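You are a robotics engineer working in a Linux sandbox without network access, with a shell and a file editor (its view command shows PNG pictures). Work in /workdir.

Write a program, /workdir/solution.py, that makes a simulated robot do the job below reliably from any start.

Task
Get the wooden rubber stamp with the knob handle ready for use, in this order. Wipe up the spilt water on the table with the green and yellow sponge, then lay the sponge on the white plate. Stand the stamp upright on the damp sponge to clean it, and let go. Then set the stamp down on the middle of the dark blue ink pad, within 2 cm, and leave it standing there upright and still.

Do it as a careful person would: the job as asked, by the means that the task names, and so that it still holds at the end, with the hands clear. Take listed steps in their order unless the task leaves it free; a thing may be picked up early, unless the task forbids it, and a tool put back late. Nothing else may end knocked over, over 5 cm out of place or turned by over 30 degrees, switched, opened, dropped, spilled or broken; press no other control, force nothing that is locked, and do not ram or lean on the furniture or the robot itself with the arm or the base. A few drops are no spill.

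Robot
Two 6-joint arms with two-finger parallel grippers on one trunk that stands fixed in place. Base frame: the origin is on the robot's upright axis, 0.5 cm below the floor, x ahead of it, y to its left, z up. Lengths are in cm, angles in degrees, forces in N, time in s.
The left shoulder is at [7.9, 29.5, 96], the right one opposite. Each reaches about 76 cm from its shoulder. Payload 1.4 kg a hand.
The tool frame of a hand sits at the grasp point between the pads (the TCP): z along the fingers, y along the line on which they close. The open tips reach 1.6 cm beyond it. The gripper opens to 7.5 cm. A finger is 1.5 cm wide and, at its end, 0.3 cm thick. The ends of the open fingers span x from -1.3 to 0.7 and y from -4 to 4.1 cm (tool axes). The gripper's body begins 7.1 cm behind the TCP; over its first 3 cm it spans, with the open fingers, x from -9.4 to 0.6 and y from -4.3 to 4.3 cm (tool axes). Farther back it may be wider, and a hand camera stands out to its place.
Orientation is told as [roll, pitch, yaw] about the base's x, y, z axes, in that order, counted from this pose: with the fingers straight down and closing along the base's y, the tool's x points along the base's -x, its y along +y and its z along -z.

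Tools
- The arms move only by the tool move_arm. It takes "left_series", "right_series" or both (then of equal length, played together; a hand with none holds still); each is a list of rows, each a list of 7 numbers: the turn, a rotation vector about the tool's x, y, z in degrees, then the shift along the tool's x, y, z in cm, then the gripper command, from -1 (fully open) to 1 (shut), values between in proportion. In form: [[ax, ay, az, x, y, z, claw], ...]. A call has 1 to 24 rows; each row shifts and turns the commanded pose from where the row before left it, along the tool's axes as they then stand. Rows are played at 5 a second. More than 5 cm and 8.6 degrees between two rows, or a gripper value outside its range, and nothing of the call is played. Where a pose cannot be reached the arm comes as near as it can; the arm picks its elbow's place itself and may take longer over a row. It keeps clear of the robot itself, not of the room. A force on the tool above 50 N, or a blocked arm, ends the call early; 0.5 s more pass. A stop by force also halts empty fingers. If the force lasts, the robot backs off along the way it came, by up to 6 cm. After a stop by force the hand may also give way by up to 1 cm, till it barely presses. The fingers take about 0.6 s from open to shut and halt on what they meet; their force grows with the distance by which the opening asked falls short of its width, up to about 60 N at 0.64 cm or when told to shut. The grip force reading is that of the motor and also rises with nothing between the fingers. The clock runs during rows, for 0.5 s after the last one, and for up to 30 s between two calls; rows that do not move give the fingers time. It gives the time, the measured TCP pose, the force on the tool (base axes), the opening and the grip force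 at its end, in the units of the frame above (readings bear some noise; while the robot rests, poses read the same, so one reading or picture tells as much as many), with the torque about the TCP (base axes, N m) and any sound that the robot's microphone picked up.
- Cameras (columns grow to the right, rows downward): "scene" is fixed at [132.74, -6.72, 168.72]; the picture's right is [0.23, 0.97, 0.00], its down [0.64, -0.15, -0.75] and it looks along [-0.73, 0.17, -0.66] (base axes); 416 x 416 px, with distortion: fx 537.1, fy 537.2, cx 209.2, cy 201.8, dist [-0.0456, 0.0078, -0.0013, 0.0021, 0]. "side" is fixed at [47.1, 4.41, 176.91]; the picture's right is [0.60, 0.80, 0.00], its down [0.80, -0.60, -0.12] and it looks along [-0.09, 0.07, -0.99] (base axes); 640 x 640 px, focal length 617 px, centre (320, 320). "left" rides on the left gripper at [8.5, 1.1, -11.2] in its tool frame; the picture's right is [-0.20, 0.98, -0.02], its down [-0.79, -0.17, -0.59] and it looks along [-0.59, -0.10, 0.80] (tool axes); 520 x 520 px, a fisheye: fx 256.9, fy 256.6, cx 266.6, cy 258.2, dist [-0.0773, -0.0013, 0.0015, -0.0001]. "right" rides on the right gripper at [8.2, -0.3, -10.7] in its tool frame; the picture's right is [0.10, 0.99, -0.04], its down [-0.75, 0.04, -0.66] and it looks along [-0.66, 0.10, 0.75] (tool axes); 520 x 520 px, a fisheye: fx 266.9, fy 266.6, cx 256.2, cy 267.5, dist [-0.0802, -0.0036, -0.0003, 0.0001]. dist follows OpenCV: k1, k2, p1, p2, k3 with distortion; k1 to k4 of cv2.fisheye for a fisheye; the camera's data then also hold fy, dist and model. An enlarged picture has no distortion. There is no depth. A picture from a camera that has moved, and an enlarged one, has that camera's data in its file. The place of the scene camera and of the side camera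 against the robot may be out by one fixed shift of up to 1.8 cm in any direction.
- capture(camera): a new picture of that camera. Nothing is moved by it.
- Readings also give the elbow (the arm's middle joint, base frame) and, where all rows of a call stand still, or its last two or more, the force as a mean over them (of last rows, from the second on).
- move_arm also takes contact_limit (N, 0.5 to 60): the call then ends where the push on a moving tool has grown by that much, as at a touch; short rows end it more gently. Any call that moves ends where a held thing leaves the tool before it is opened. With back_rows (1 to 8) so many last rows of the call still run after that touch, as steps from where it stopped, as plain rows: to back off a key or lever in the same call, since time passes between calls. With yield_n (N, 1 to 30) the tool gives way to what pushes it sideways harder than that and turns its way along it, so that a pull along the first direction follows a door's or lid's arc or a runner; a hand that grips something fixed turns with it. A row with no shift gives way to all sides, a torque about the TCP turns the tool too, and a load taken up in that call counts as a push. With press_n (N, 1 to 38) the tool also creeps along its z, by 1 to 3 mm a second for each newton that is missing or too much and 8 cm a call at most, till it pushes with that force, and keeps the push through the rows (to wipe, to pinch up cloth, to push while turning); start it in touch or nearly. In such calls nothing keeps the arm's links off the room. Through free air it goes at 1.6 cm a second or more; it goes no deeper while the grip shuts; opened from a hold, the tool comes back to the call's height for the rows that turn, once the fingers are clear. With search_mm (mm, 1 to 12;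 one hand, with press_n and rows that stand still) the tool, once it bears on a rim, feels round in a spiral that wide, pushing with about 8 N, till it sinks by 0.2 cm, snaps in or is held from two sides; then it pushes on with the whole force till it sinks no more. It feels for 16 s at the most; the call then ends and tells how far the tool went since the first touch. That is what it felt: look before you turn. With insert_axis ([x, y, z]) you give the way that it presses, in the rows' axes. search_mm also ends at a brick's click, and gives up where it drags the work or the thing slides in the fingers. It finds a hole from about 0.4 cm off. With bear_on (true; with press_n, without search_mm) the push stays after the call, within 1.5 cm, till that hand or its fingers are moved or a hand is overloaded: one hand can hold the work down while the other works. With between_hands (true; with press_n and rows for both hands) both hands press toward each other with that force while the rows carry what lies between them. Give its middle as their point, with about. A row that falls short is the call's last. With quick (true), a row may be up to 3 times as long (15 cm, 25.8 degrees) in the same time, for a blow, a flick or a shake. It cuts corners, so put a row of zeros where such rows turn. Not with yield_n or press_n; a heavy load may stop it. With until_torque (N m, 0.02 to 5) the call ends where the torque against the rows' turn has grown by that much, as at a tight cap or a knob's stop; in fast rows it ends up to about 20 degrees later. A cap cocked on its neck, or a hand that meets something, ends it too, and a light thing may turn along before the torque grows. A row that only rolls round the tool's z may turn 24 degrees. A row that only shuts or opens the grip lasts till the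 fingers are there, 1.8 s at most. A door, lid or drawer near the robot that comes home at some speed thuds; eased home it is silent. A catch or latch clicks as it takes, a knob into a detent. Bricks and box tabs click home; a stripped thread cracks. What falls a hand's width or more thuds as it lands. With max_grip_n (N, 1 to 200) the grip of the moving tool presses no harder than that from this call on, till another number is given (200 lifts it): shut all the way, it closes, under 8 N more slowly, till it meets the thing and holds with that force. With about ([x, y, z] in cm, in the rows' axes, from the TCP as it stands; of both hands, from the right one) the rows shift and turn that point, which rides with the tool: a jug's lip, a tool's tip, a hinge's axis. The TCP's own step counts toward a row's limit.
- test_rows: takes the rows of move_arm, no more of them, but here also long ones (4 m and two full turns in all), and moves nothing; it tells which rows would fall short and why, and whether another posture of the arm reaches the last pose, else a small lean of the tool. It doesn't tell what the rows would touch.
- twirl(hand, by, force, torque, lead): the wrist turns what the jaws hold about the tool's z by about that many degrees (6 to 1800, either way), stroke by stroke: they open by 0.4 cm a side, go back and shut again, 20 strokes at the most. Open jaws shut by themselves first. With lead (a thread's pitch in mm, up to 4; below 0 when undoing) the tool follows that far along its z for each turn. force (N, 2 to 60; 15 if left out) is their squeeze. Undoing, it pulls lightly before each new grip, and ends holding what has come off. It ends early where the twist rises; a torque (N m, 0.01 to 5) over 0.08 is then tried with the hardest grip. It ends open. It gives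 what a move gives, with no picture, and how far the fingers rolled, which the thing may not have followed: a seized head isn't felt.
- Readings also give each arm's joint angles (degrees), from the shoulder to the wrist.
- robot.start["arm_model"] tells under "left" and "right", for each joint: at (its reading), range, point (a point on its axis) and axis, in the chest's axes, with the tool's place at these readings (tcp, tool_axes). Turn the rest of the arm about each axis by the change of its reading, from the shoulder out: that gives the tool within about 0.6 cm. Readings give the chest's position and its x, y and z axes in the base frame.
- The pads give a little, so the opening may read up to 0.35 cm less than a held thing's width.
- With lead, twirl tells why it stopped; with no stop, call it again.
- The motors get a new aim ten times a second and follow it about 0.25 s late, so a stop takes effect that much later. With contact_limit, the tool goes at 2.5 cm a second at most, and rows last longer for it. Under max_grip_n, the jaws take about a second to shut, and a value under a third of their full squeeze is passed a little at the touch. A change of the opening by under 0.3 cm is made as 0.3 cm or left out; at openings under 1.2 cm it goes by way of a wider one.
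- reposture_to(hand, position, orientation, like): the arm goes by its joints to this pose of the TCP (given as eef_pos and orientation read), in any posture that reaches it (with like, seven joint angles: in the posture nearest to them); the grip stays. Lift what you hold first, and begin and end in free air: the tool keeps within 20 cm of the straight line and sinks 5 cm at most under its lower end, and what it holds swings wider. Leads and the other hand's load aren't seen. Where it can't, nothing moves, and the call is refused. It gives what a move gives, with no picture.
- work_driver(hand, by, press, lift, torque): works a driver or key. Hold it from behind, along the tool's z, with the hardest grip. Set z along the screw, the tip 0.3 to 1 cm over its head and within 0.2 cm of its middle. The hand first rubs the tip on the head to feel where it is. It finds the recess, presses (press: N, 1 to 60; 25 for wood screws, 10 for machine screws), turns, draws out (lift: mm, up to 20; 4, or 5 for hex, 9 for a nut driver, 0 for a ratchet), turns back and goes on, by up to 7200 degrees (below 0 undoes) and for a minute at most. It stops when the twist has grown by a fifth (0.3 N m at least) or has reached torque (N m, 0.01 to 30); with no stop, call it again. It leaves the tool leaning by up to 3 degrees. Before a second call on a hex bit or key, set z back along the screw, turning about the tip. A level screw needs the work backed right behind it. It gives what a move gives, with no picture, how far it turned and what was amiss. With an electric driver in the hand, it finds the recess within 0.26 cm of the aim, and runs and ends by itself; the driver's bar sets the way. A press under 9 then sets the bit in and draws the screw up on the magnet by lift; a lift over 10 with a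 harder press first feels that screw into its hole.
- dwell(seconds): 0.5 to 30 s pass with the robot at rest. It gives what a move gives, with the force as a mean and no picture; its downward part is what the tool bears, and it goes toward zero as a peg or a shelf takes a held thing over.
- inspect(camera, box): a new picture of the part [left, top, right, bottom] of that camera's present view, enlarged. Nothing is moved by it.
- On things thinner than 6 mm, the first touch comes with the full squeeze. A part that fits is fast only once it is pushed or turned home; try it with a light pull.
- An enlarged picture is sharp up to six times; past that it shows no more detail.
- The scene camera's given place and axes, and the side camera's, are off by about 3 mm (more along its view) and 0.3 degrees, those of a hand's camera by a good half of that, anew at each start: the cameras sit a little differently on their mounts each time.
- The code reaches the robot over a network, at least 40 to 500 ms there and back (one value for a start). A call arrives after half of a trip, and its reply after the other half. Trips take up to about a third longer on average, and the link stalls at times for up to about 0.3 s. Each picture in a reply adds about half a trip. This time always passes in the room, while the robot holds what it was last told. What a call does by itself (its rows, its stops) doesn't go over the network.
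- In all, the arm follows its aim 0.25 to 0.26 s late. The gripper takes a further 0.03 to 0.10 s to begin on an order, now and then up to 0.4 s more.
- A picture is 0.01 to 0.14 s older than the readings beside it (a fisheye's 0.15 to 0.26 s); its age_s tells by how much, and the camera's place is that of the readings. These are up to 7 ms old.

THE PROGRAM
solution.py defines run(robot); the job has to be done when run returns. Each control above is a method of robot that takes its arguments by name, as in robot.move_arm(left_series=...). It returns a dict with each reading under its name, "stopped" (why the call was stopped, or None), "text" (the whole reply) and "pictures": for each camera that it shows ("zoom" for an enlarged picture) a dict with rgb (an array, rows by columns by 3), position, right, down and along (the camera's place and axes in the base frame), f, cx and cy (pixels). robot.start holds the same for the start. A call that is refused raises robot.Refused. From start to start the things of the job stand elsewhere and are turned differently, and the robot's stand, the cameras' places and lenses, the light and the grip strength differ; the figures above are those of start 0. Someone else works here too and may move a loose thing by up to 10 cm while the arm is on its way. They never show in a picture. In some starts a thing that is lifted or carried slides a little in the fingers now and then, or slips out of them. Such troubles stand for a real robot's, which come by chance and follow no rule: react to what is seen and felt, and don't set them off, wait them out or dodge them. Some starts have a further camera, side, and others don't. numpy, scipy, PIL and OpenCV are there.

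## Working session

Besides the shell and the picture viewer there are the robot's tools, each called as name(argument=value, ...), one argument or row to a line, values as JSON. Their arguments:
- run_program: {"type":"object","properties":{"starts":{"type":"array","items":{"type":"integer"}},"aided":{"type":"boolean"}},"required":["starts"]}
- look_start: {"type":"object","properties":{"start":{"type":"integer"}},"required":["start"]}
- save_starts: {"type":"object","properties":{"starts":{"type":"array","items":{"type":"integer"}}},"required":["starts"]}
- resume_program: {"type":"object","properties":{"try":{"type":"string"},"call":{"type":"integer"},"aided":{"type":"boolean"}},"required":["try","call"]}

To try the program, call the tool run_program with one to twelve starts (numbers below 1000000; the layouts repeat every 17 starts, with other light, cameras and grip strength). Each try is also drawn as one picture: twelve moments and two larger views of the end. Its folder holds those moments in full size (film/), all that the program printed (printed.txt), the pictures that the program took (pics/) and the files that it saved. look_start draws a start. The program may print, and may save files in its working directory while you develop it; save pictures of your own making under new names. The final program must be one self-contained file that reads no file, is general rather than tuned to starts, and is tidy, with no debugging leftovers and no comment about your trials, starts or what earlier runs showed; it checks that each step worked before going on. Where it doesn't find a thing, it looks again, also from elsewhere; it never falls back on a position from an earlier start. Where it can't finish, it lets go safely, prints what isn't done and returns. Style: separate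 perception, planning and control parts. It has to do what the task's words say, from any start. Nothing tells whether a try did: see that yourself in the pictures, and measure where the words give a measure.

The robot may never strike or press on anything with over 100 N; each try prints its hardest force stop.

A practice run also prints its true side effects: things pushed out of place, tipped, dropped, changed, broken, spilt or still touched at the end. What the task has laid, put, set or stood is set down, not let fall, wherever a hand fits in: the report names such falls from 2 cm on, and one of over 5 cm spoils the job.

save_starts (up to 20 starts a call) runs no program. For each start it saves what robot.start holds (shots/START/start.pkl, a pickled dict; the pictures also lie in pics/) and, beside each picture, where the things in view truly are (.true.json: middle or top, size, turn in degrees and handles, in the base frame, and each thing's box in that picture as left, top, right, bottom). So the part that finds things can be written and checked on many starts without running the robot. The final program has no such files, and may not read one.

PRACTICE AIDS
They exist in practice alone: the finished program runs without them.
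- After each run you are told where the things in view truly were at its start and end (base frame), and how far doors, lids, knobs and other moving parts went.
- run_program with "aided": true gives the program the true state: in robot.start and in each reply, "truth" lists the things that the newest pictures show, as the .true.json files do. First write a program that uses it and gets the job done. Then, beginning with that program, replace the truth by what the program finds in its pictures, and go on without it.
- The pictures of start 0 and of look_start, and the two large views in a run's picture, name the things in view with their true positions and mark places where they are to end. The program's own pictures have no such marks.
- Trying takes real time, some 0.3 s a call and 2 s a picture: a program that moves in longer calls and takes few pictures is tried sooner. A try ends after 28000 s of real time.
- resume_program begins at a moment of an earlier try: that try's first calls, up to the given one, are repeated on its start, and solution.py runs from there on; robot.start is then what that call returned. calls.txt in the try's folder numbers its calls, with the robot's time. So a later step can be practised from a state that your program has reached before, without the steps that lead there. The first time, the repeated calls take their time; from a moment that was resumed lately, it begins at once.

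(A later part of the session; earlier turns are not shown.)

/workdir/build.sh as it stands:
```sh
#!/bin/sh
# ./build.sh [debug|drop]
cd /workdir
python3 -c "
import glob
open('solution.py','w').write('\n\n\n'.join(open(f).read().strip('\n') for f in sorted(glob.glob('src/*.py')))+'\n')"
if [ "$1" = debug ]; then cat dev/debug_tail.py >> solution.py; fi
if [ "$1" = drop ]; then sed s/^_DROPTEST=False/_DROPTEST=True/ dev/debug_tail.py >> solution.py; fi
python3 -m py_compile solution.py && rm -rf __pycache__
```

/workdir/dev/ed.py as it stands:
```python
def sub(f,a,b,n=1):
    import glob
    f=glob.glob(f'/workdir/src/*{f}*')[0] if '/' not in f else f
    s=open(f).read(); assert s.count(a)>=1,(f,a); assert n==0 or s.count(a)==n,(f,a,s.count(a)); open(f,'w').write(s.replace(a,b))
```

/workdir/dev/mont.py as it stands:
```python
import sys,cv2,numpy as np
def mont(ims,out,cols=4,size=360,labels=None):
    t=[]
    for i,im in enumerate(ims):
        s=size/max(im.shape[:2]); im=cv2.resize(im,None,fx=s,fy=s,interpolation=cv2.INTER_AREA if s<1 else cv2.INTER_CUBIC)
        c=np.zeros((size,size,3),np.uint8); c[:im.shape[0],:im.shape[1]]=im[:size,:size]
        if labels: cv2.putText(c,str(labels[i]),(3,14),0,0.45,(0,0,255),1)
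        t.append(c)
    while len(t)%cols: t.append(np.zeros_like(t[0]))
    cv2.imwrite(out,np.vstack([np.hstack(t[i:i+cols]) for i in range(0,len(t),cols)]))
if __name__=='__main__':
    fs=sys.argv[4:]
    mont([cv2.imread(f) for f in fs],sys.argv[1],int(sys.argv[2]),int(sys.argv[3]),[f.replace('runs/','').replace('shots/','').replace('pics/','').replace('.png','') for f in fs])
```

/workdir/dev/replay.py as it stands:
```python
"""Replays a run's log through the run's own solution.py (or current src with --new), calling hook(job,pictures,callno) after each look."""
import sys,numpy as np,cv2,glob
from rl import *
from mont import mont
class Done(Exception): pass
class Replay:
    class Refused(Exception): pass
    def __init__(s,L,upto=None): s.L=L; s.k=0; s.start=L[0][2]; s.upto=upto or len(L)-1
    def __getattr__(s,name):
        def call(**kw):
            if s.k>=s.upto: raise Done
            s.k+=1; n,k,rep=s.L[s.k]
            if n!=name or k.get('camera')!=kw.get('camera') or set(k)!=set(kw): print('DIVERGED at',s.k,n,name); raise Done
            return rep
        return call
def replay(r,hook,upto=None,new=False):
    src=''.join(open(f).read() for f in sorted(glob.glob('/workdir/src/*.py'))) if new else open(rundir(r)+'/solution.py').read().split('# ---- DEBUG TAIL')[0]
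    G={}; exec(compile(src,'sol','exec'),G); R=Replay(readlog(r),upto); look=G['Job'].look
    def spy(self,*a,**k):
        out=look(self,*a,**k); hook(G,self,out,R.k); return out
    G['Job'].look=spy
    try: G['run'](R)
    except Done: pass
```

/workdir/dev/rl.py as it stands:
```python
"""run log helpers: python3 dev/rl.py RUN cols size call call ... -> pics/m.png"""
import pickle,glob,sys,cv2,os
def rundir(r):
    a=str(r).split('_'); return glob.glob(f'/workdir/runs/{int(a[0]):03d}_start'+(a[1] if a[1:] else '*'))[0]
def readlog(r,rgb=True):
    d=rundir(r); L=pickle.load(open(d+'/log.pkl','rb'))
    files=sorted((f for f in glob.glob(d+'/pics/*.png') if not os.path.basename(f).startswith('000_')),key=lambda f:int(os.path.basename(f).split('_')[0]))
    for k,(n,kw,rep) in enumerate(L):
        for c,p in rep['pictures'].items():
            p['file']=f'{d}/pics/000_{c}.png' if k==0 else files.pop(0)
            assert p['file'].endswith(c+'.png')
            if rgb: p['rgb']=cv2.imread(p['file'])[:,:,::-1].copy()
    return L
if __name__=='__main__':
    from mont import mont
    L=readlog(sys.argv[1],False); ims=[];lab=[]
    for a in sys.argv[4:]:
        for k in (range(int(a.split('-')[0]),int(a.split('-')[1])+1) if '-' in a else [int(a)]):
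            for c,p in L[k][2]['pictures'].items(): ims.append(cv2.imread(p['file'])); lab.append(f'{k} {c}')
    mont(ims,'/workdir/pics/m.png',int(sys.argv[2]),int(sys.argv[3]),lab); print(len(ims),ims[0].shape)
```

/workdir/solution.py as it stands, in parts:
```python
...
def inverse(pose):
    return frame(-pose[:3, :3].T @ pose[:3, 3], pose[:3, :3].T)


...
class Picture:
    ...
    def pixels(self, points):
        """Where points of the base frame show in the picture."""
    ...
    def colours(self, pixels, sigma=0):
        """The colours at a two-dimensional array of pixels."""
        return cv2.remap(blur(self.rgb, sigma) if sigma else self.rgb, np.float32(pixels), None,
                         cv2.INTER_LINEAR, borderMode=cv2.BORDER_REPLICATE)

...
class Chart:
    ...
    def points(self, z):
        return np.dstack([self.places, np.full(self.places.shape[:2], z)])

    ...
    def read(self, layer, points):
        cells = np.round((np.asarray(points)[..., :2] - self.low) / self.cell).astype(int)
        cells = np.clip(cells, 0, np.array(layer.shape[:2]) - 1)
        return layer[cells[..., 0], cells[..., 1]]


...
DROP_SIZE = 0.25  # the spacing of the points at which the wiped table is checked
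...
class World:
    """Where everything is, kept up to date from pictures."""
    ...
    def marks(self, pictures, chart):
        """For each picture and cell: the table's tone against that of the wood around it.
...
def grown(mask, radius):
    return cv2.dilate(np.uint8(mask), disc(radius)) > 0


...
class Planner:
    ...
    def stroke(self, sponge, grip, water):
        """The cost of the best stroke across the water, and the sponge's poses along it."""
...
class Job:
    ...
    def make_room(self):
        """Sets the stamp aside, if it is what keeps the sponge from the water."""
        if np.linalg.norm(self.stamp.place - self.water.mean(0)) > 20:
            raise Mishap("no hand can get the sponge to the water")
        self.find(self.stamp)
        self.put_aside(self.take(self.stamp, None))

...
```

run_program(
  starts=[510,511,513,514,515,516,517,519,521,523,524,534],
)

```text
start 510: the program ran to its end; ended at 241 s after 169 calls; force stops 0; side effects: none; picture: runs/029_start510/film.png
truly, at the start (base frame, cm): sponge middle [41.7, -2.6, 78.1]; side plate middle [66.9, 4.4, 77.4], turned 18.0 degrees; rubber stamp middle [51.0, 8.8, 80.4], turned 69.0 degrees; ink pad middle [57.5, 28.9, 77.2], turned -173.0 degrees
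truly, at the end (base frame, cm): sponge middle [67.3, 4.3, 78.7]; side plate middle [66.9, 4.4, 77.4], turned 18.0 degrees; rubber stamp middle [57.7, 29.1, 81.8], turned 90.0 degrees; ink pad middle [57.5, 28.9, 77.2], turned -174.0 degrees; loan scanner middle [38.7, 58.9, 93.7], turned -39.0 degrees
truly, parts that move: pedestal pen drawer slides from 0 (shut) to 380 (open) mm: 55.9 at the start, 55.9 to 55.9 on the way, 55.9 at the end; pedestal bindery drawer slides from 0 (shut) to 380 (open) mm: 69.1 at the start, 69.1 to 69.1 on the way, 69.1 at the end; television remote three button slides from 0 (shut) to 2 (open) mm: -0 at the start, -0 to -0 on the way, -0 at the end; television remote back button slides from 0 (shut) to 2 (open) mm: -0 at the start, -0 to -0 on the way, -0 at the end; label printer print button slides from 0 (shut) to 3 (open) mm: -0 at the start, -0 to -0 on the way, -0 at the end; air conditioner remote turbo button slides from 0 (shut) to 2 (open) mm: -0 at the start, -0 to -0 on the way, -0 at the end; air conditioner remote eco button slides from 0 (shut) to 2 (open) mm: -0 at the start, -0 to -0 on the way, -0 at the end; air conditioner remote cooler button slides from 0 (shut) to 2 (open) mm: -0 at the start, -0 to -0 on the way, -0 at the end
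NOSIDE 1 | Done

start 511: the program ran to its end; ended at 349 s after 280 calls; force stops 0; side effects: none; picture: runs/029_start511/film.png
truly, at the start (base frame, cm): sponge middle [35.5, 0.1, 77.0]; side plate middle [57.6, -19.7, 76.3], turned -49.0 degrees; rubber stamp middle [42.5, 26.2, 79.3], turned 31.0 degrees; ink pad middle [66.9, 22.6, 76.0], turned 18.0 degrees
truly, at the end (base frame, cm): sponge middle [57.9, -19.8, 77.6]; side plate middle [58.1, -19.6, 76.3], turned -49.0 degrees; rubber stamp middle [67.2, 22.7, 80.7], turned 49.0 degrees; ink pad middle [67.0, 22.6, 76.0], turned 18.0 degrees
truly, parts that move: television remote three button slides from 0 (shut) to 2 (open) mm: -0 at the start, -0 to -0 on the way, -0 at the end; television remote back button slides from 0 (shut) to 2 (open) mm: -0 at the start, -0 to -0 on the way, -0 at the end; television remote two button slides from 0 (shut) to 2 (open) mm: -0 at the start, -0 to -0 on the way, -0 at the end; television remote one button slides from 0 (shut) to 2 (open) mm: -0 at the start, -0 to -0 on the way, -0 at the end; pedestal pen drawer slides from 0 (shut) to 380 (open) mm: 0 at the start, 0 to 0 on the way, 0 at the end; television remote mute button slides from 0 (shut) to 2 (open) mm: -0 at the start, -0 to -0 on the way, -0 at the end; loan scanner return button slides from 0 (shut) to 3 (open) mm: -0 at the start, -0 to -0 on the way, -0 at the end; television remote softer button slides from 0 (shut) to 2 (open) mm: -0 at the start, -0 to -0 on the way, -0 at the end
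NOSIDE 0 | Done

start 513: the program ran to its end; ended at 184 s after 171 calls; force stops 0; side effects: none; picture: runs/029_start513/film.png
truly, at the start (base frame, cm): sponge middle [37.7, 0.9, 78.0]; side plate middle [57.6, -13.3, 77.3], turned 8.0 degrees; rubber stamp middle [49.8, 28.7, 80.3], turned 63.0 degrees; ink pad middle [62.6, 11.8, 77.1], turned -86.0 degrees
truly, at the end (base frame, cm): sponge middle [57.7, -13.5, 78.6]; side plate middle [57.6, -13.3, 77.3], turned 8.0 degrees; rubber stamp middle [62.8, 11.7, 81.7], turned 50.0 degrees; ink pad middle [62.8, 11.8, 77.1], turned -86.0 degrees
truly, parts that move: pedestal pen drawer slides from 0 (shut) to 380 (open) mm: 36.7 at the start, 36.7 to 36.7 on the way, 36.7 at the end; television remote back button slides from 0 (shut) to 2 (open) mm: -0 at the start, -0 to -0 on the way, -0 at the end; television remote three button slides from 0 (shut) to 2 (open) mm: -0 at the start, -0 to -0 on the way, -0 at the end; air conditioner remote turbo button slides from 0 (shut) to 2 (open) mm: -0 at the start, -0 to -0 on the way, -0 at the end; television remote one button slides from 0 (shut) to 2 (open) mm: -0 at the start, -0 to -0 on the way, -0 at the end; loan scanner return button slides from 0 (shut) to 3 (open) mm: -0 at the start, -0 to -0 on the way, -0 at the end; loan scanner lend button slides from 0 (shut) to 3 (open) mm: -0 at the start, -0 to -0 on the way, -0 at the end; television remote two button slides from 0 (shut) to 2 (open) mm: -0 at the start, -0 to -0 on the way, -0 at the end
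NOSIDE 1 | Done

start 514: the program ran to its end; ended at 241 s after 253 calls; force stops 0; side effects: none; picture: runs/029_start514/film.png
truly, at the start (base frame, cm): sponge middle [45.7, 16.4, 76.7]; side plate middle [60.7, -15.4, 76.1], turned -128.0 degrees; rubber stamp middle [56.0, 31.1, 79.1], turned 25.0 degrees; ink pad middle [67.5, 3.6, 75.8], turned -58.0 degrees
truly, at the end (base frame, cm): sponge middle [60.7, -15.6, 77.4]; side plate middle [60.7, -15.4, 76.1], turned -128.0 degrees; rubber stamp middle [67.6, 3.8, 80.5], turned -20.0 degrees; ink pad middle [67.6, 3.7, 75.8], turned -57.0 degrees
truly, parts that move: pedestal pen drawer slides from 0 (shut) to 380 (open) mm: 0 at the start, 0 to 0 on the way, 0 at the end; television remote back button slides from 0 (shut) to 2 (open) mm: -0 at the start, -0 to -0 on the way, -0 at the end; television remote three button slides from 0 (shut) to 2 (open) mm: -0 at the start, -0 to -0 on the way, -0 at the end; label printer print button slides from 0 (shut) to 3 (open) mm: -0 at the start, -0 to -0 on the way, -0 at the end; television remote two button slides from 0 (shut) to 2 (open) mm: -0 at the start, -0 to -0 on the way, -0 at the end; television remote one button slides from 0 (shut) to 2 (open) mm: -0 at the start, -0 to -0 on the way, -0 at the end; air conditioner remote turbo button slides from 0 (shut) to 2 (open) mm: -0 at the start, -0 to -0 on the way, -0 at the end; television remote mute button slides from 0 (shut) to 2 (open) mm: -0 at the start, -0 to -0 on the way, -0 at the end
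NOSIDE 1 | Done

start 515: the program ran to its end; ended at 203 s after 227 calls; force stops 0; side effects: none; picture: runs/029_start515/film.png
truly, at the start (base frame, cm): sponge middle [31.7, 4.3, 77.1]; side plate middle [58.3, -12.7, 76.5], turned 172.0 degrees; rubber stamp middle [56.3, 27.3, 79.4], turned 43.0 degrees; ink pad middle [57.5, 19.1, 76.2], turned 35.0 degrees
truly, at the end (base frame, cm): sponge middle [58.5, -12.6, 77.7]; side plate middle [58.3, -12.7, 76.5], turned 172.0 degrees; rubber stamp middle [64.2, 13.4, 80.8], turned 31.0 degrees; ink pad middle [64.0, 13.1, 76.2], turned 36.0 degrees
truly, parts that move: television remote back button slides from 0 (shut) to 2 (open) mm: -0 at the start, -0 to -0 on the way, -0 at the end; television remote three button slides from 0 (shut) to 2 (open) mm: -0 at the start, -0 to -0 on the way, -0 at the end; television remote two button slides from 0 (shut) to 2 (open) mm: -0 at the start, -0 to -0 on the way, -0 at the end; television remote one button slides from 0 (shut) to 2 (open) mm: -0 at the start, -0 to -0 on the way, -0 at the end; label printer print button slides from 0 (shut) to 3 (open) mm: -0 at the start, -0 to -0 on the way, -0 at the end; television remote mute button slides from 0 (shut) to 2 (open) mm: -0 at the start, -0 to -0 on the way, -0 at the end; air conditioner remote turbo button slides from 0 (shut) to 2 (open) mm: -0 at the start, -0 to -0 on the way, -0 at the end; television remote softer button slides from 0 (shut) to 2 (open) mm: -0 at the start, -0 to -0 on the way, -0 at the end
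NOSIDE 0 | Done

start 516: the program ran to its end; ended at 218 s after 208 calls; force stops 0; side effects: none; picture: runs/029_start516/film.png
truly, at the start (base frame, cm): sponge middle [32.7, 8.0, 78.4]; side plate middle [47.8, -23.7, 77.8], turned -91.0 degrees; rubber stamp middle [45.9, 21.9, 80.7], turned 23.0 degrees; ink pad middle [59.7, -0.2, 77.5], turned -129.0 degrees; television remote three button middle [59.6, 44.3, 79.3], slid to -0.0 (shut 0.0, open 0.2); loan scanner middle [42.3, 50.9, 94.0], turned -49.0 degrees; air conditioner remote middle [65.2, 34.6, 78.0], turned -69.0 degrees; loan scanner return button middle [53.3, 55.3, 82.5], slid to -0.0 (shut 0.0, open 0.3); loan scanner lend button middle [48.1, 61.3, 82.5], slid to -0.0 (shut 0.0, open 0.3); television remote middle [63.2, 45.9, 78.0], turned -49.0 degrees
truly, at the end (base frame, cm): sponge middle [47.2, -23.9, 79.0]; side plate middle [47.7, -23.8, 77.8], turned -91.0 degrees; rubber stamp middle [59.9, -0.1, 82.1], turned -11.0 degrees; ink pad middle [59.8, -0.1, 77.5], turned -129.0 degrees; loan scanner middle [42.3, 50.9, 94.0], turned -49.0 degrees; loan scanner return button middle [53.3, 55.3, 82.5], slid to -0.0 (shut 0.0, open 0.3); loan scanner lend button middle [48.1, 61.3, 82.5], slid to -0.0 (shut 0.0, open 0.3)
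truly, parts that move: television remote three button slides from 0 (shut) to 2 (open) mm: -0 at the start, -0 to -0 on the way, -0 at the end; loan scanner return button slides from 0 (shut) to 3 (open) mm: -0 at the start, -0 to -0 on the way, -0 at the end; loan scanner lend button slides from 0 (shut) to 3 (open) mm: -0 at the start, -0 to -0 on the way, -0 at the end; television remote one button slides from 0 (shut) to 2 (open) mm: -0 at the start, -0 to -0 on the way, -0 at the end; television remote back button slides from 0 (shut) to 2 (open) mm: -0 at the start, -0 to -0 on the way, -0 at the end; pedestal bindery drawer slides from 0 (shut) to 380 (open) mm: 0 at the start, 0 to 0 on the way, 0 at the end; television remote two button slides from 0 (shut) to 2 (open) mm: -0 at the start, -0 to -0 on the way, -0 at the end; label printer print button slides from 0 (shut) to 3 (open) mm: -0 at the start, -0 to -0 on the way, -0 at the end
NOSIDE 1 | Done

start 517: the program ran to its end; ended at 226 s after 215 calls; force stops 0; side effects: none; picture: runs/029_start517/film.png
truly, at the start (base frame, cm): sponge middle [31.6, -8.0, 78.5]; side plate middle [46.3, -20.6, 77.9], turned -6.0 degrees; rubber stamp middle [29.8, 9.1, 80.8], turned 27.0 degrees; ink pad middle [52.2, 16.6, 77.6], turned 121.0 degrees
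truly, at the end (base frame, cm): sponge middle [46.2, -20.3, 79.1]; side plate middle [46.2, -20.5, 77.9], turned -6.0 degrees; rubber stamp middle [52.8, 16.1, 82.2], turned 10.0 degrees; ink pad middle [52.8, 16.4, 77.6], turned 121.0 degrees; loan scanner middle [45.1, 51.8, 94.1], turned -51.0 degrees; loan scanner return button middle [56.3, 55.7, 82.6], slid to -0.0 (shut 0.0, open 0.3); loan scanner lend button middle [51.3, 61.9, 82.6], slid to -0.0 (shut 0.0, open 0.3)
truly, parts that move: pedestal pen drawer slides from 0 (shut) to 380 (open) mm: 41.9 at the start, 41.9 to 41.9 on the way, 41.9 at the end; pedestal bindery drawer slides from 0 (shut) to 380 (open) mm: 0 at the start, 0 to 0 on the way, 0 at the end; loan scanner return button slides from 0 (shut) to 3 (open) mm: -0 at the start, -0 to -0 on the way, -0 at the end; loan scanner lend button slides from 0 (shut) to 3 (open) mm: -0 at the start, -0 to -0 on the way, -0 at the end; label printer print button slides from 0 (shut) to 3 (open) mm: -0 at the start, -0 to -0 on the way, -0 at the end; air conditioner remote turbo button slides from 0 (shut) to 2 (open) mm: -0 at the start, -0 to -0 on the way, -0 at the end; label printer lid turns from 0 (shut) to 100 (open) degrees: -0 at the start, -0 to -0 on the way, -0 at the end; television remote back button slides from 0 (shut) to 2 (open) mm: -0 at the start, -0 to -0 on the way, -0 at the end
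NOSIDE 1 | Done

start 519: the program ran to its end; ended at 197 s after 227 calls; force stops 0; side effects: none; picture: runs/029_start519/film.png
truly, at the start (base frame, cm): sponge middle [45.1, 1.4, 77.7]; side plate middle [58.8, -21.0, 77.1], turned -180.0 degrees; rubber stamp middle [47.9, 23.3, 80.1], turned 33.0 degrees; ink pad middle [63.3, 9.5, 76.8], turned 179.0 degrees
truly, at the end (base frame, cm): sponge middle [58.6, -21.1, 78.3]; side plate middle [58.8, -21.0, 77.1], turned -180.0 degrees; rubber stamp middle [63.4, 9.7, 81.5], turned 11.0 degrees; ink pad middle [63.4, 9.6, 76.8], turned 179.0 degrees
truly, parts that move: pedestal pen drawer slides from 0 (shut) to 380 (open) mm: 0 at the start, 0 to 0 on the way, 0 at the end; television remote three button slides from 0 (shut) to 2 (open) mm: -0 at the start, -0 to -0 on the way, -0 at the end; television remote back button slides from 0 (shut) to 2 (open) mm: -0 at the start, -0 to -0 on the way, -0 at the end; television remote one button slides from 0 (shut) to 2 (open) mm: -0 at the start, -0 to -0 on the way, -0 at the end; television remote two button slides from 0 (shut) to 2 (open) mm: -0 at the start, -0 to -0 on the way, -0 at the end; television remote mute button slides from 0 (shut) to 2 (open) mm: -0 at the start, -0 to -0 on the way, -0 at the end; air conditioner remote turbo button slides from 0 (shut) to 2 (open) mm: -0 at the start, -0 to -0 on the way, -0 at the end; loan scanner return button slides from 0 (shut) to 3 (open) mm: -0 at the start, -0 to -0 on the way, -0 at the end
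NOSIDE 0 | Done

start 521: the program ran to its end; ended at 133 s after 118 calls; force stops 0; side effects: none; picture: runs/029_start521/film.png
truly, at the start (base frame, cm): sponge middle [33.4, -1.1, 77.5]; side plate middle [56.3, -19.0, 76.8], turned 143.0 degrees; rubber stamp middle [47.1, 15.0, 79.8], turned 28.0 degrees; ink pad middle [52.3, 7.7, 76.6], turned -74.0 degrees
truly, at the end (base frame, cm): sponge middle [37.3, 1.7, 77.5]; side plate middle [56.3, -19.0, 76.8], turned 143.0 degrees; rubber stamp middle [47.1, 15.0, 79.8], turned 28.0 degrees; ink pad middle [52.3, 7.7, 76.6], turned -74.0 degrees; loan scanner middle [40.1, 54.2, 93.1], turned -47.0 degrees; loan scanner return button middle [51.0, 58.8, 81.6], slid to -0.0 (shut 0.0, open 0.3)
truly, parts that move: loan scanner return button slides from 0 (shut) to 3 (open) mm: -0 at the start, -0 to -0 on the way, -0 at the end; loan scanner lend button slides from 0 (shut) to 3 (open) mm: -0 at the start, -0 to -0 on the way, -0 at the end; pedestal bindery drawer slides from 0 (shut) to 380 (open) mm: 66.5 at the start, 66.5 to 66.5 on the way, 66.5 at the end
NOSIDE 1 | Trying again: no hand can get the sponge to the water | Trying again: no hand can get the sponge to the water | Trying again: no hand can get the sponge to the water | Trying again: no hand can get the sponge to the water | Trying again: no hand can get the sponge to the water | Trying again: no hand can get the sponge to the water | Trying again: no hand can get the sponge to the water | Trying again: no hand can get the sponge to the water | Trying again: no hand can get the sponge to the water | Stopped: no hand can get the sponge to the water. Not done: wipe up the water, lay the sponge on the plate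, st

start 523: the program ran to its end; ended at 220 s after 169 calls; force stops 0; side effects: none; picture: runs/029_start523/film.png
truly, at the start (base frame, cm): sponge middle [38.6, 1.9, 77.9]; side plate middle [65.5, -11.9, 77.2], turned -146.0 degrees; rubber stamp middle [53.6, 21.1, 80.2], turned 44.0 degrees; ink pad middle [57.7, 7.2, 76.9], turned -168.0 degrees
truly, at the end (base frame, cm): sponge middle [65.6, -11.9, 78.5]; side plate middle [65.5, -11.9, 77.2], turned -146.0 degrees; rubber stamp middle [57.8, 7.5, 81.6], turned 20.0 degrees; ink pad middle [57.7, 7.2, 76.9], turned -168.0 degrees
truly, parts that move: television remote three button slides from 0 (shut) to 2 (open) mm: -0 at the start, -0 to -0 on the way, -0 at the end; television remote back button slides from 0 (shut) to 2 (open) mm: -0 at the start, -0 to -0 on the way, -0 at the end; air conditioner remote turbo button slides from 0 (shut) to 2 (open) mm: -0 at the start, -0 to -0 on the way, -0 at the end; loan scanner return button slides from 0 (shut) to 3 (open) mm: -0 at the start, -0 to -0 on the way, -0 at the end; television remote one button slides from 0 (shut) to 2 (open) mm: -0 at the start, -0 to -0 on the way, -0 at the end; pedestal pen drawer slides from 0 (shut) to 380 (open) mm: 0 at the start, 0 to 0 on the way, 0 at the end; air conditioner remote eco button slides from 0 (shut) to 2 (open) mm: -0 at the start, -0 to -0 on the way, -0 at the end; air conditioner remote cooler button slides from 0 (shut) to 2 (open) mm: -0 at the start, -0 to -0 on the way, -0 at the end
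NOSIDE 1 | Done

start 524: the program ran to its end; ended at 241 s after 220 calls; force stops 0; side effects: none; picture: runs/029_start524/film.png
truly, at the start (base frame, cm): sponge middle [43.6, -1.9, 77.9]; side plate middle [52.9, -17.2, 77.2], turned 41.0 degrees; rubber stamp middle [50.7, 6.4, 80.2], turned 28.0 degrees; ink pad middle [54.4, 15.4, 77.0], turned -44.0 degrees
truly, at the end (base frame, cm): sponge middle [53.1, -17.3, 78.5]; side plate middle [52.9, -17.2, 77.2], turned 41.0 degrees; rubber stamp middle [56.5, 20.5, 81.6], turned 30.0 degrees; ink pad middle [56.1, 20.6, 77.0], turned -44.0 degrees; loan scanner middle [41.9, 56.3, 93.5], turned -45.0 degrees
truly, parts that move: television remote three button slides from 0 (shut) to 2 (open) mm: -0 at the start, -0 to -0 on the way, -0 at the end; television remote back button slides from 0 (shut) to 2 (open) mm: -0 at the start, -0 to -0 on the way, -0 at the end; television remote one button slides from 0 (shut) to 2 (open) mm: -0 at the start, -0 to -0 on the way, -0 at the end; loan scanner return button slides from 0 (shut) to 3 (open) mm: -0 at the start, -0 to -0 on the way, -0 at the end; television remote two button slides from 0 (shut) to 2 (open) mm: -0 at the start, -0 to -0 on the way, -0 at the end; label printer print button slides from 0 (shut) to 3 (open) mm: -0 at the start, -0 to -0 on the way, -0 at the end; label printer lid turns from 0 (shut) to 100 (open) degrees: -0 at the start, -0 to -0 on the way, -0 at the end; air conditioner remote turbo button slides from 0 (shut) to 2 (open) mm: -0 at the start, -0 to -0 on the way, -0 at the end
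NOSIDE 0 | Done

start 534: the program ran to its end; ended at 271 s after 211 calls; force stops 0; side effects: none; picture: runs/029_start534/film.png
truly, at the start (base frame, cm): sponge middle [31.6, -8.0, 78.5]; side plate middle [46.3, -20.6, 77.9], turned -6.0 degrees; rubber stamp middle [29.8, 9.1, 80.8], turned 27.0 degrees; ink pad middle [52.2, 16.6, 77.6], turned 121.0 degrees
truly, at the end (base frame, cm): sponge middle [46.3, -20.8, 79.1]; side plate middle [46.3, -20.6, 77.9], turned -6.0 degrees; rubber stamp middle [52.6, 16.6, 82.2], turned 10.0 degrees; ink pad middle [52.2, 16.6, 77.6], turned 121.0 degrees; loan scanner middle [45.1, 51.8, 94.1], turned -51.0 degrees; loan scanner return button middle [56.3, 55.7, 82.6], slid to -0.0 (shut 0.0, open 0.3); loan scanner lend button middle [51.3, 61.9, 82.6], slid to -0.0 (shut 0.0, open 0.3)
truly, parts that move: pedestal pen drawer slides from 0 (shut) to 380 (open) mm: 41.9 at the start, 41.9 to 41.9 on the way, 41.9 at the end; label printer print button slides from 0 (shut) to 3 (open) mm: -0 at the start, -0 to -0 on the way, -0 at the end; air conditioner remote turbo button slides from 0 (shut) to 2 (open) mm: -0 at the start, -0 to -0 on the way, -0 at the end; television remote back button slides from 0 (shut) to 2 (open) mm: -0 at the start, -0 to -0 on the way, -0 at the end; television remote three button slides from 0 (shut) to 2 (open) mm: -0 at the start, -0 to -0 on the way, -0 at the end; pedestal bindery drawer slides from 0 (shut) to 380 (open) mm: 0 at the start, 0 to 0 on the way, 0 at the end; loan scanner return button slides from 0 (shut) to 3 (open) mm: -0 at the start, -0 to -0 on the way, -0 at the end; loan scanner lend button slides from 0 (shut) to 3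 (open) mm: -0 at the start, -0 to -0 on the way, -0 at the end
NOSIDE 1 | Done
```

```bash
cd /workdir && python dev/scan.py 029; ./build.sh; tail -2 solution.py
```

```text
029_start510 1 lookcpu 19 stops 1 +l W0/1.00 - +l - +l sta*tilt9@156 -
029_start511 0 lookcpu 22 stops 1 +r W0/1.00 - +r - +r - +l -
029_start513 1 lookcpu 13 stops 0 +r W0/1.00 - +l - +l sta*tilt8@158 -
029_start514 1 lookcpu 18 stops 1 +l W0/1.00 - +r - +l - +r - +r sta*tilt8@238 -
029_start515 0 lookcpu 18 stops 1 +r W0/1.00 - +l padMOVED8.8@132 - +l -
029_start516 1 lookcpu 17 stops 2 +l W0/1.00 - +r - +r - +r -
029_start517 1 lookcpu 16 stops 1 +l W0/1.00 - +r - +r - +l -
029_start519 0 lookcpu 16 stops 3 +r W0/1.00 - +r - +r -
029_start521 1 lookcpu 10 stops 1 +l W17/1.00 -
029_start523 1 lookcpu 14 stops 0 +r W0/1.00 - +r - +r -
029_start524 0 lookcpu 19 stops 0 +r W0/1.00 - +r padMOVED5.5@133 - +l -
029_start534 1 lookcpu 18 stops 1 +l W0/1.00 - +r - +r - +l -
            return
    print("Done: the table is dry, the sponge is on the plate and the stamp stands on the ink pad.")
```

```bash
cd /workdir && F='s/_spy_take>//; s/><genexpr>//; s/_spy_sd>//; s/ e\[[^]]*\]//; s/ F\[[^]]*\]//; s/ cpu.*//; s/ o[0-9.]+ g.*//'; grep -E "wipe>(move|travel|carry)|water left|look" runs/029_start521/debug.txt | sed -E "$F" | sed -n '6,19p' | cut -c1-120; for s in 515:132 524:133; do grep -B3 "look ${s#*:}:" runs/029_start${s%:*}/debug.txt | sed -E "$F" | cut -c1-120; done; cd dev; cat > t38.py <<'EOF'
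import io,contextlib
from replay import *
np.set_printoptions(precision=1,suppress=True,linewidth=200)
G={}; exec(compile(open(rundir('29_521')+'/solution.py').read(),'sol','exec'),G); R=Replay(readlog('29_521')); wl=G['World'].water_left; mt=G['World'].map_table; ims=[]; first=[]
def spm(W,p): first.extend(p); return mt(W,p)
def spy(W,p,w):
    o=wl(W,p,w); C=G['Chart'](w.mean(0)-10,w.mean(0)+10,0.05)
    for q in [first[0],p[1]]:
        im=np.uint8(np.clip(q.colours(q.pixels(C.points(W.table)))[...,::-1]*1.4,0,255)).copy(); ims.append(im.copy())
    for P,c in ((w,(0,255,0)),(o[0],(0,0,255))):
        for x in (P[:,:2]-C.low)/C.cell: cv2.circle(im,(int(x[1]),int(x[0])),1,c,-1)
    ims.append(im); print(w.min(0),w.max(0),o[0].min(0),o[0].max(0),W.arms['left'].error,file=sys.stderr); raise Done
G['World'].water_left=spy; G['World'].map_table=spm
with contextlib.redirect_stdout(io.StringIO()):
    try: G['_run'](G['_Spy'](R))
    except Done: pass
cv2.imwrite('/tmp/f.png',np.hstack(ims))
EOF
python t38.py
```

```text
39 t45 l wipe>travel n17 p[22.47 22.27 80.85] T1
   look 42: pla 0.78 | pad 0.84 | spo* 0.60 [23.1 21.5 79.6] z2.6 tilt 0/ | sta 0.82
43 t50 l wipe>move n6 p[22.75 22.54 77.89] T1
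44 t52 l wipe>move n9 p[22.19 17.96 77.79] T0
45 t54 l wipe>move n7 p[22.98 21.52 77.59] T1
46 t57 l wipe>move n8 p[23.08 17.6  77.74] T0
47 t59 l wipe>move n8 p[24.1  21.36 77.59] T1
48 t62 l wipe>move n8 p[22.97 17.31 77.72] T0
49 t64 l wipe>move n8 p[23.38 21.23 77.63] T1
   look 53: pla 0.78 | pad 0.84 | spo* 0.64 [23.  21.8 80.3] z3.2 tilt 2/ | sta 0.84
55 t73 l wipe>carry>travel n17 p[36.94  2.08 81.37] T1
   look 59: pla 0.96 | pad 0.84 | spo* 0.86 [37.7  1.4 80.1] z3.0 tilt 1/ | sta 0.83
   water left 17 shown 1.0 puddle [23.72 18.34 75.39] 42.75
   look 64: pla 0.95 | pad 0.84 | spo* 0.83 [37.7  1.4 80.1] z3.1 tilt 1/ | sta 0.87
125 t109 l take>creep n2 p[56.36 27.42 81.07] T60
126 t112 l take>grip n6 p[56.38 27.44 81.03] T60
127 t113 l take>lift>raise_aim n6 p[56.05 27.46 83.96] T60
   look 132: pla 0.83 | pad 0.79 [64.1 12.5 75.9] z0.0 tilt 0/ | spo 0.86 | sta* 0.91 [56.  26.9 82. ] z2.8 tilt 2/
126 t140 r take>creep n2 p[51.42  6.28 81.91] T34
127 t142 r take>grip n6 p[51.34  6.23 81.69] T34
128 t144 r take>lift>raise_aim n6 p[50.75  5.81 83.66] T34
   look 133: pla 0.96 | pad 0.82 [56.3 21.5 76.6] z0.0 tilt 0/ | spo 0.93 | sta* 0.93 [50.2  6.8 81.6] z1.7 tilt 3/[19.   15.   75.39] [27.5  22.   75.39] [17.75 16.   75.39] [18.25 18.   75.39] [-0.75  0.76  0.55 -2.3   1.69  2.93 -0.3  -0.99  0.41]
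```

View /tmp/f.png

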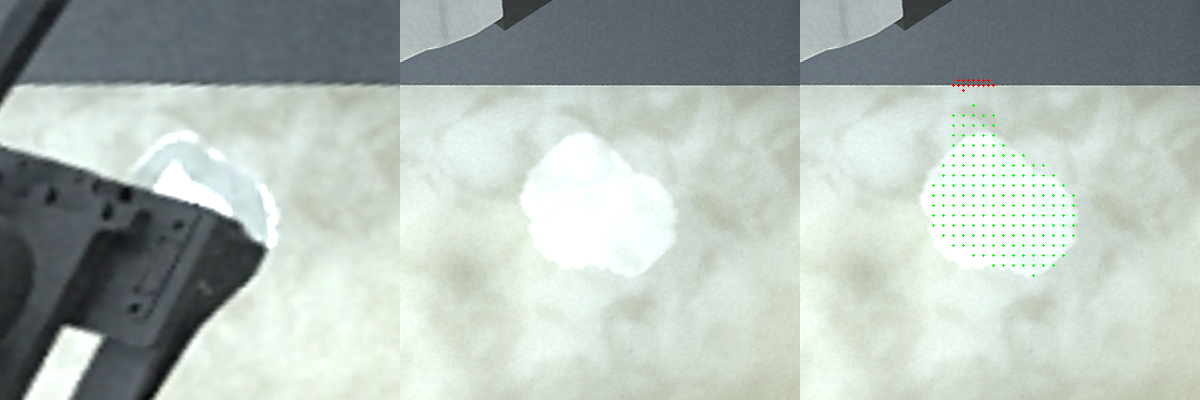

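```bash
cd /workdir/dev && cat > /tmp/e.py <<'EOF'
import sys; sys.path.insert(0,'/workdir/dev')
from ed import sub
sub('world','''        A sheen on the wood is bluish like water, but only as far as it is also lighter.
''','''        A sheen on the wood is bluish like water, but only as far as it is also lighter;
        what is much darker than the wood stands in front of it.
''')
sub('world','''        layers = self.marks(pictures, chart)
        tints =''','''        layers = self.marks(pictures, chart)
        dark = (layers[..., 0] < -0.5).filled(False)
        layers[np.array([grown(mask, 0.75 / DROP_SIZE) for mask in dark])] = np.ma.masked
        tints =''')
sub('control','''        work = np.array([[planner.stroke(self.sponge, grip, self.water)[0] for grip in grips]
                         for planner in self.planners])
        if not np.isfinite(work.min()):
            self.make_room()
''','''        for water in (self.water, self.puddle):
            work = np.array([[planner.stroke(self.sponge, grip, water)[0] for grip in grips]
                             for planner in self.planners])
            if np.isfinite(work.min()):
                break
        else:
            self.make_room()
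''')
sub('control','inverse(self.sponge.local), self.water)','inverse(self.sponge.local), water)')
sub('planning','(0, 10, 20, 30, 38, 45, 50, 55, 60, 65), [0])','(0, 10, 20, 30, 38, 45, 50, 55, 60, 65, 72), [0])')
sub('planning','''            dislike.append(((slant - 15) / 30) ** 2 + 20 * askew ** 2 + 5 * shallowness)
''','''            dislike.append(((slant - 15) / 30) ** 2 + 20 * askew ** 2 + 5 * shallowness
                           + max(tilt - 65, 0))
''')
EOF
python /tmp/e.py; cat > t39.py <<'EOF'
import io,contextlib,lib
from replay import *
for r in sys.argv[1:]:
    G={}; exec(compile(open(rundir(r)+'/solution.py').read(),'sol','exec'),G); R=Replay(readlog(r)); wl=G['World'].water_left; mt=G['World'].map_table; out=[]; ims=[]
    def both(W,p,w):
        for f in (wl,lib.World.water_left): o=f(W,p,w); out.append(f'{len(o[0])/16:.1f}/{o[1].mean():.2f}')
        C=G['Chart'](w.mean(0)-8,w.mean(0)+8,0.07); ims.append(np.uint8(p[0].colours(p[0].pixels(C.points(W.table)))[...,::-1]))
    def spm(W,p): w=mt(W,p); out.append(f'puddle {len(w)/4:.0f} before'); both(W,p,w); return w
    def spy(W,p,w): out.append('after'); both(W,p,w); raise Done
    G['World'].water_left=spy; G['World'].map_table=spm
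    with contextlib.redirect_stdout(io.StringIO()):
        try: G['_run'](G['_Spy'](R))
        except Done: pass
    print(r,*out,flush=True); cv2.imwrite(f'/tmp/w_{r}.png',np.vstack([ims[0],ims[-1]]))
EOF
export OMP_NUM_THREADS=1; (python t39.py 29_521 29_510 29_511 29_513 29_514 29_515 & python t39.py 29_516 29_517 29_519 29_523 29_524 29_534; wait); python -c "
import cv2,numpy as np
cv2.imwrite('/tmp/f.png',np.hstack([cv2.imread(f'/tmp/w_29_{s}.png') for s in (521,510,517,523)]))"; python sim.py plain 0 2 4 15 | cut -c1-120; cd ..; ./build.sh; awk 'length>100' solution.py; md5sum solution.py
```

```text
29_516 puddle 36 before 40.4/1.00 40.4/1.00 after 0.0/1.00 0.0/1.00
29_521 puddle 43 before 38.9/1.00 37.8/1.00 after 1.1/1.00 0.0/1.00
29_517 puddle 36 before 39.3/1.00 39.3/1.00 after 0.0/1.00 0.0/1.00
29_510 puddle 41 before 37.7/1.00 37.7/1.00 after 0.0/1.00 0.0/1.00
29_519 puddle 35 before 34.8/1.00 34.8/1.00 after 0.0/1.00 0.0/1.00
29_511 puddle 35 before 37.6/1.00 37.6/1.00 after 0.0/1.00 0.0/1.00
29_523 puddle 36 before 35.2/1.00 35.2/1.00 after 0.0/1.00 0.0/1.00
29_513 puddle 36 before 39.8/1.00 39.8/1.00 after 0.0/1.00 0.0/1.00
29_514 puddle 38 before 34.6/1.00 34.6/1.00 after 0.0/1.00 0.0/1.00
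29_524 puddle 39 before 34.6/1.00 34.6/1.00 after 0.0/1.00 0.0/1.00
29_534 puddle 31 before 36.1/1.00 36.1/1.00 after 0.0/1.00 0.0/1.00
29_515 puddle 35 before 35.8/1.00 35.8/1.00 after 0.0/1.00 0.0/1.00
2 r+spo28 -28@0.6 l+sta20 -20@0.0 r+sta30 -30@3.8 l+sta65 -65@1.4 | room 0.9 spare 4 top 5 calls 78 cpu 12 | ok
4 l+spo0 -0@0.0 r+spo28 -28@0.6 l+sta20 -20@0.0 r+sta30 -30@3.8 r+sta65 -65@1.4 | room 0.8 spare 12 top 5 calls 93 cpu 1
15 l+spo28 -28@0.0 r+spo12 -12@0.6 r+sta55 -55@0.0 r+sta10 -10@3.8 r+sta10 -10@1.4 | room 1.1 spare 9 top 5 calls 92 cpu
3ffb32099ae688ed6fc85ce5b247bf4a  solution.py
```

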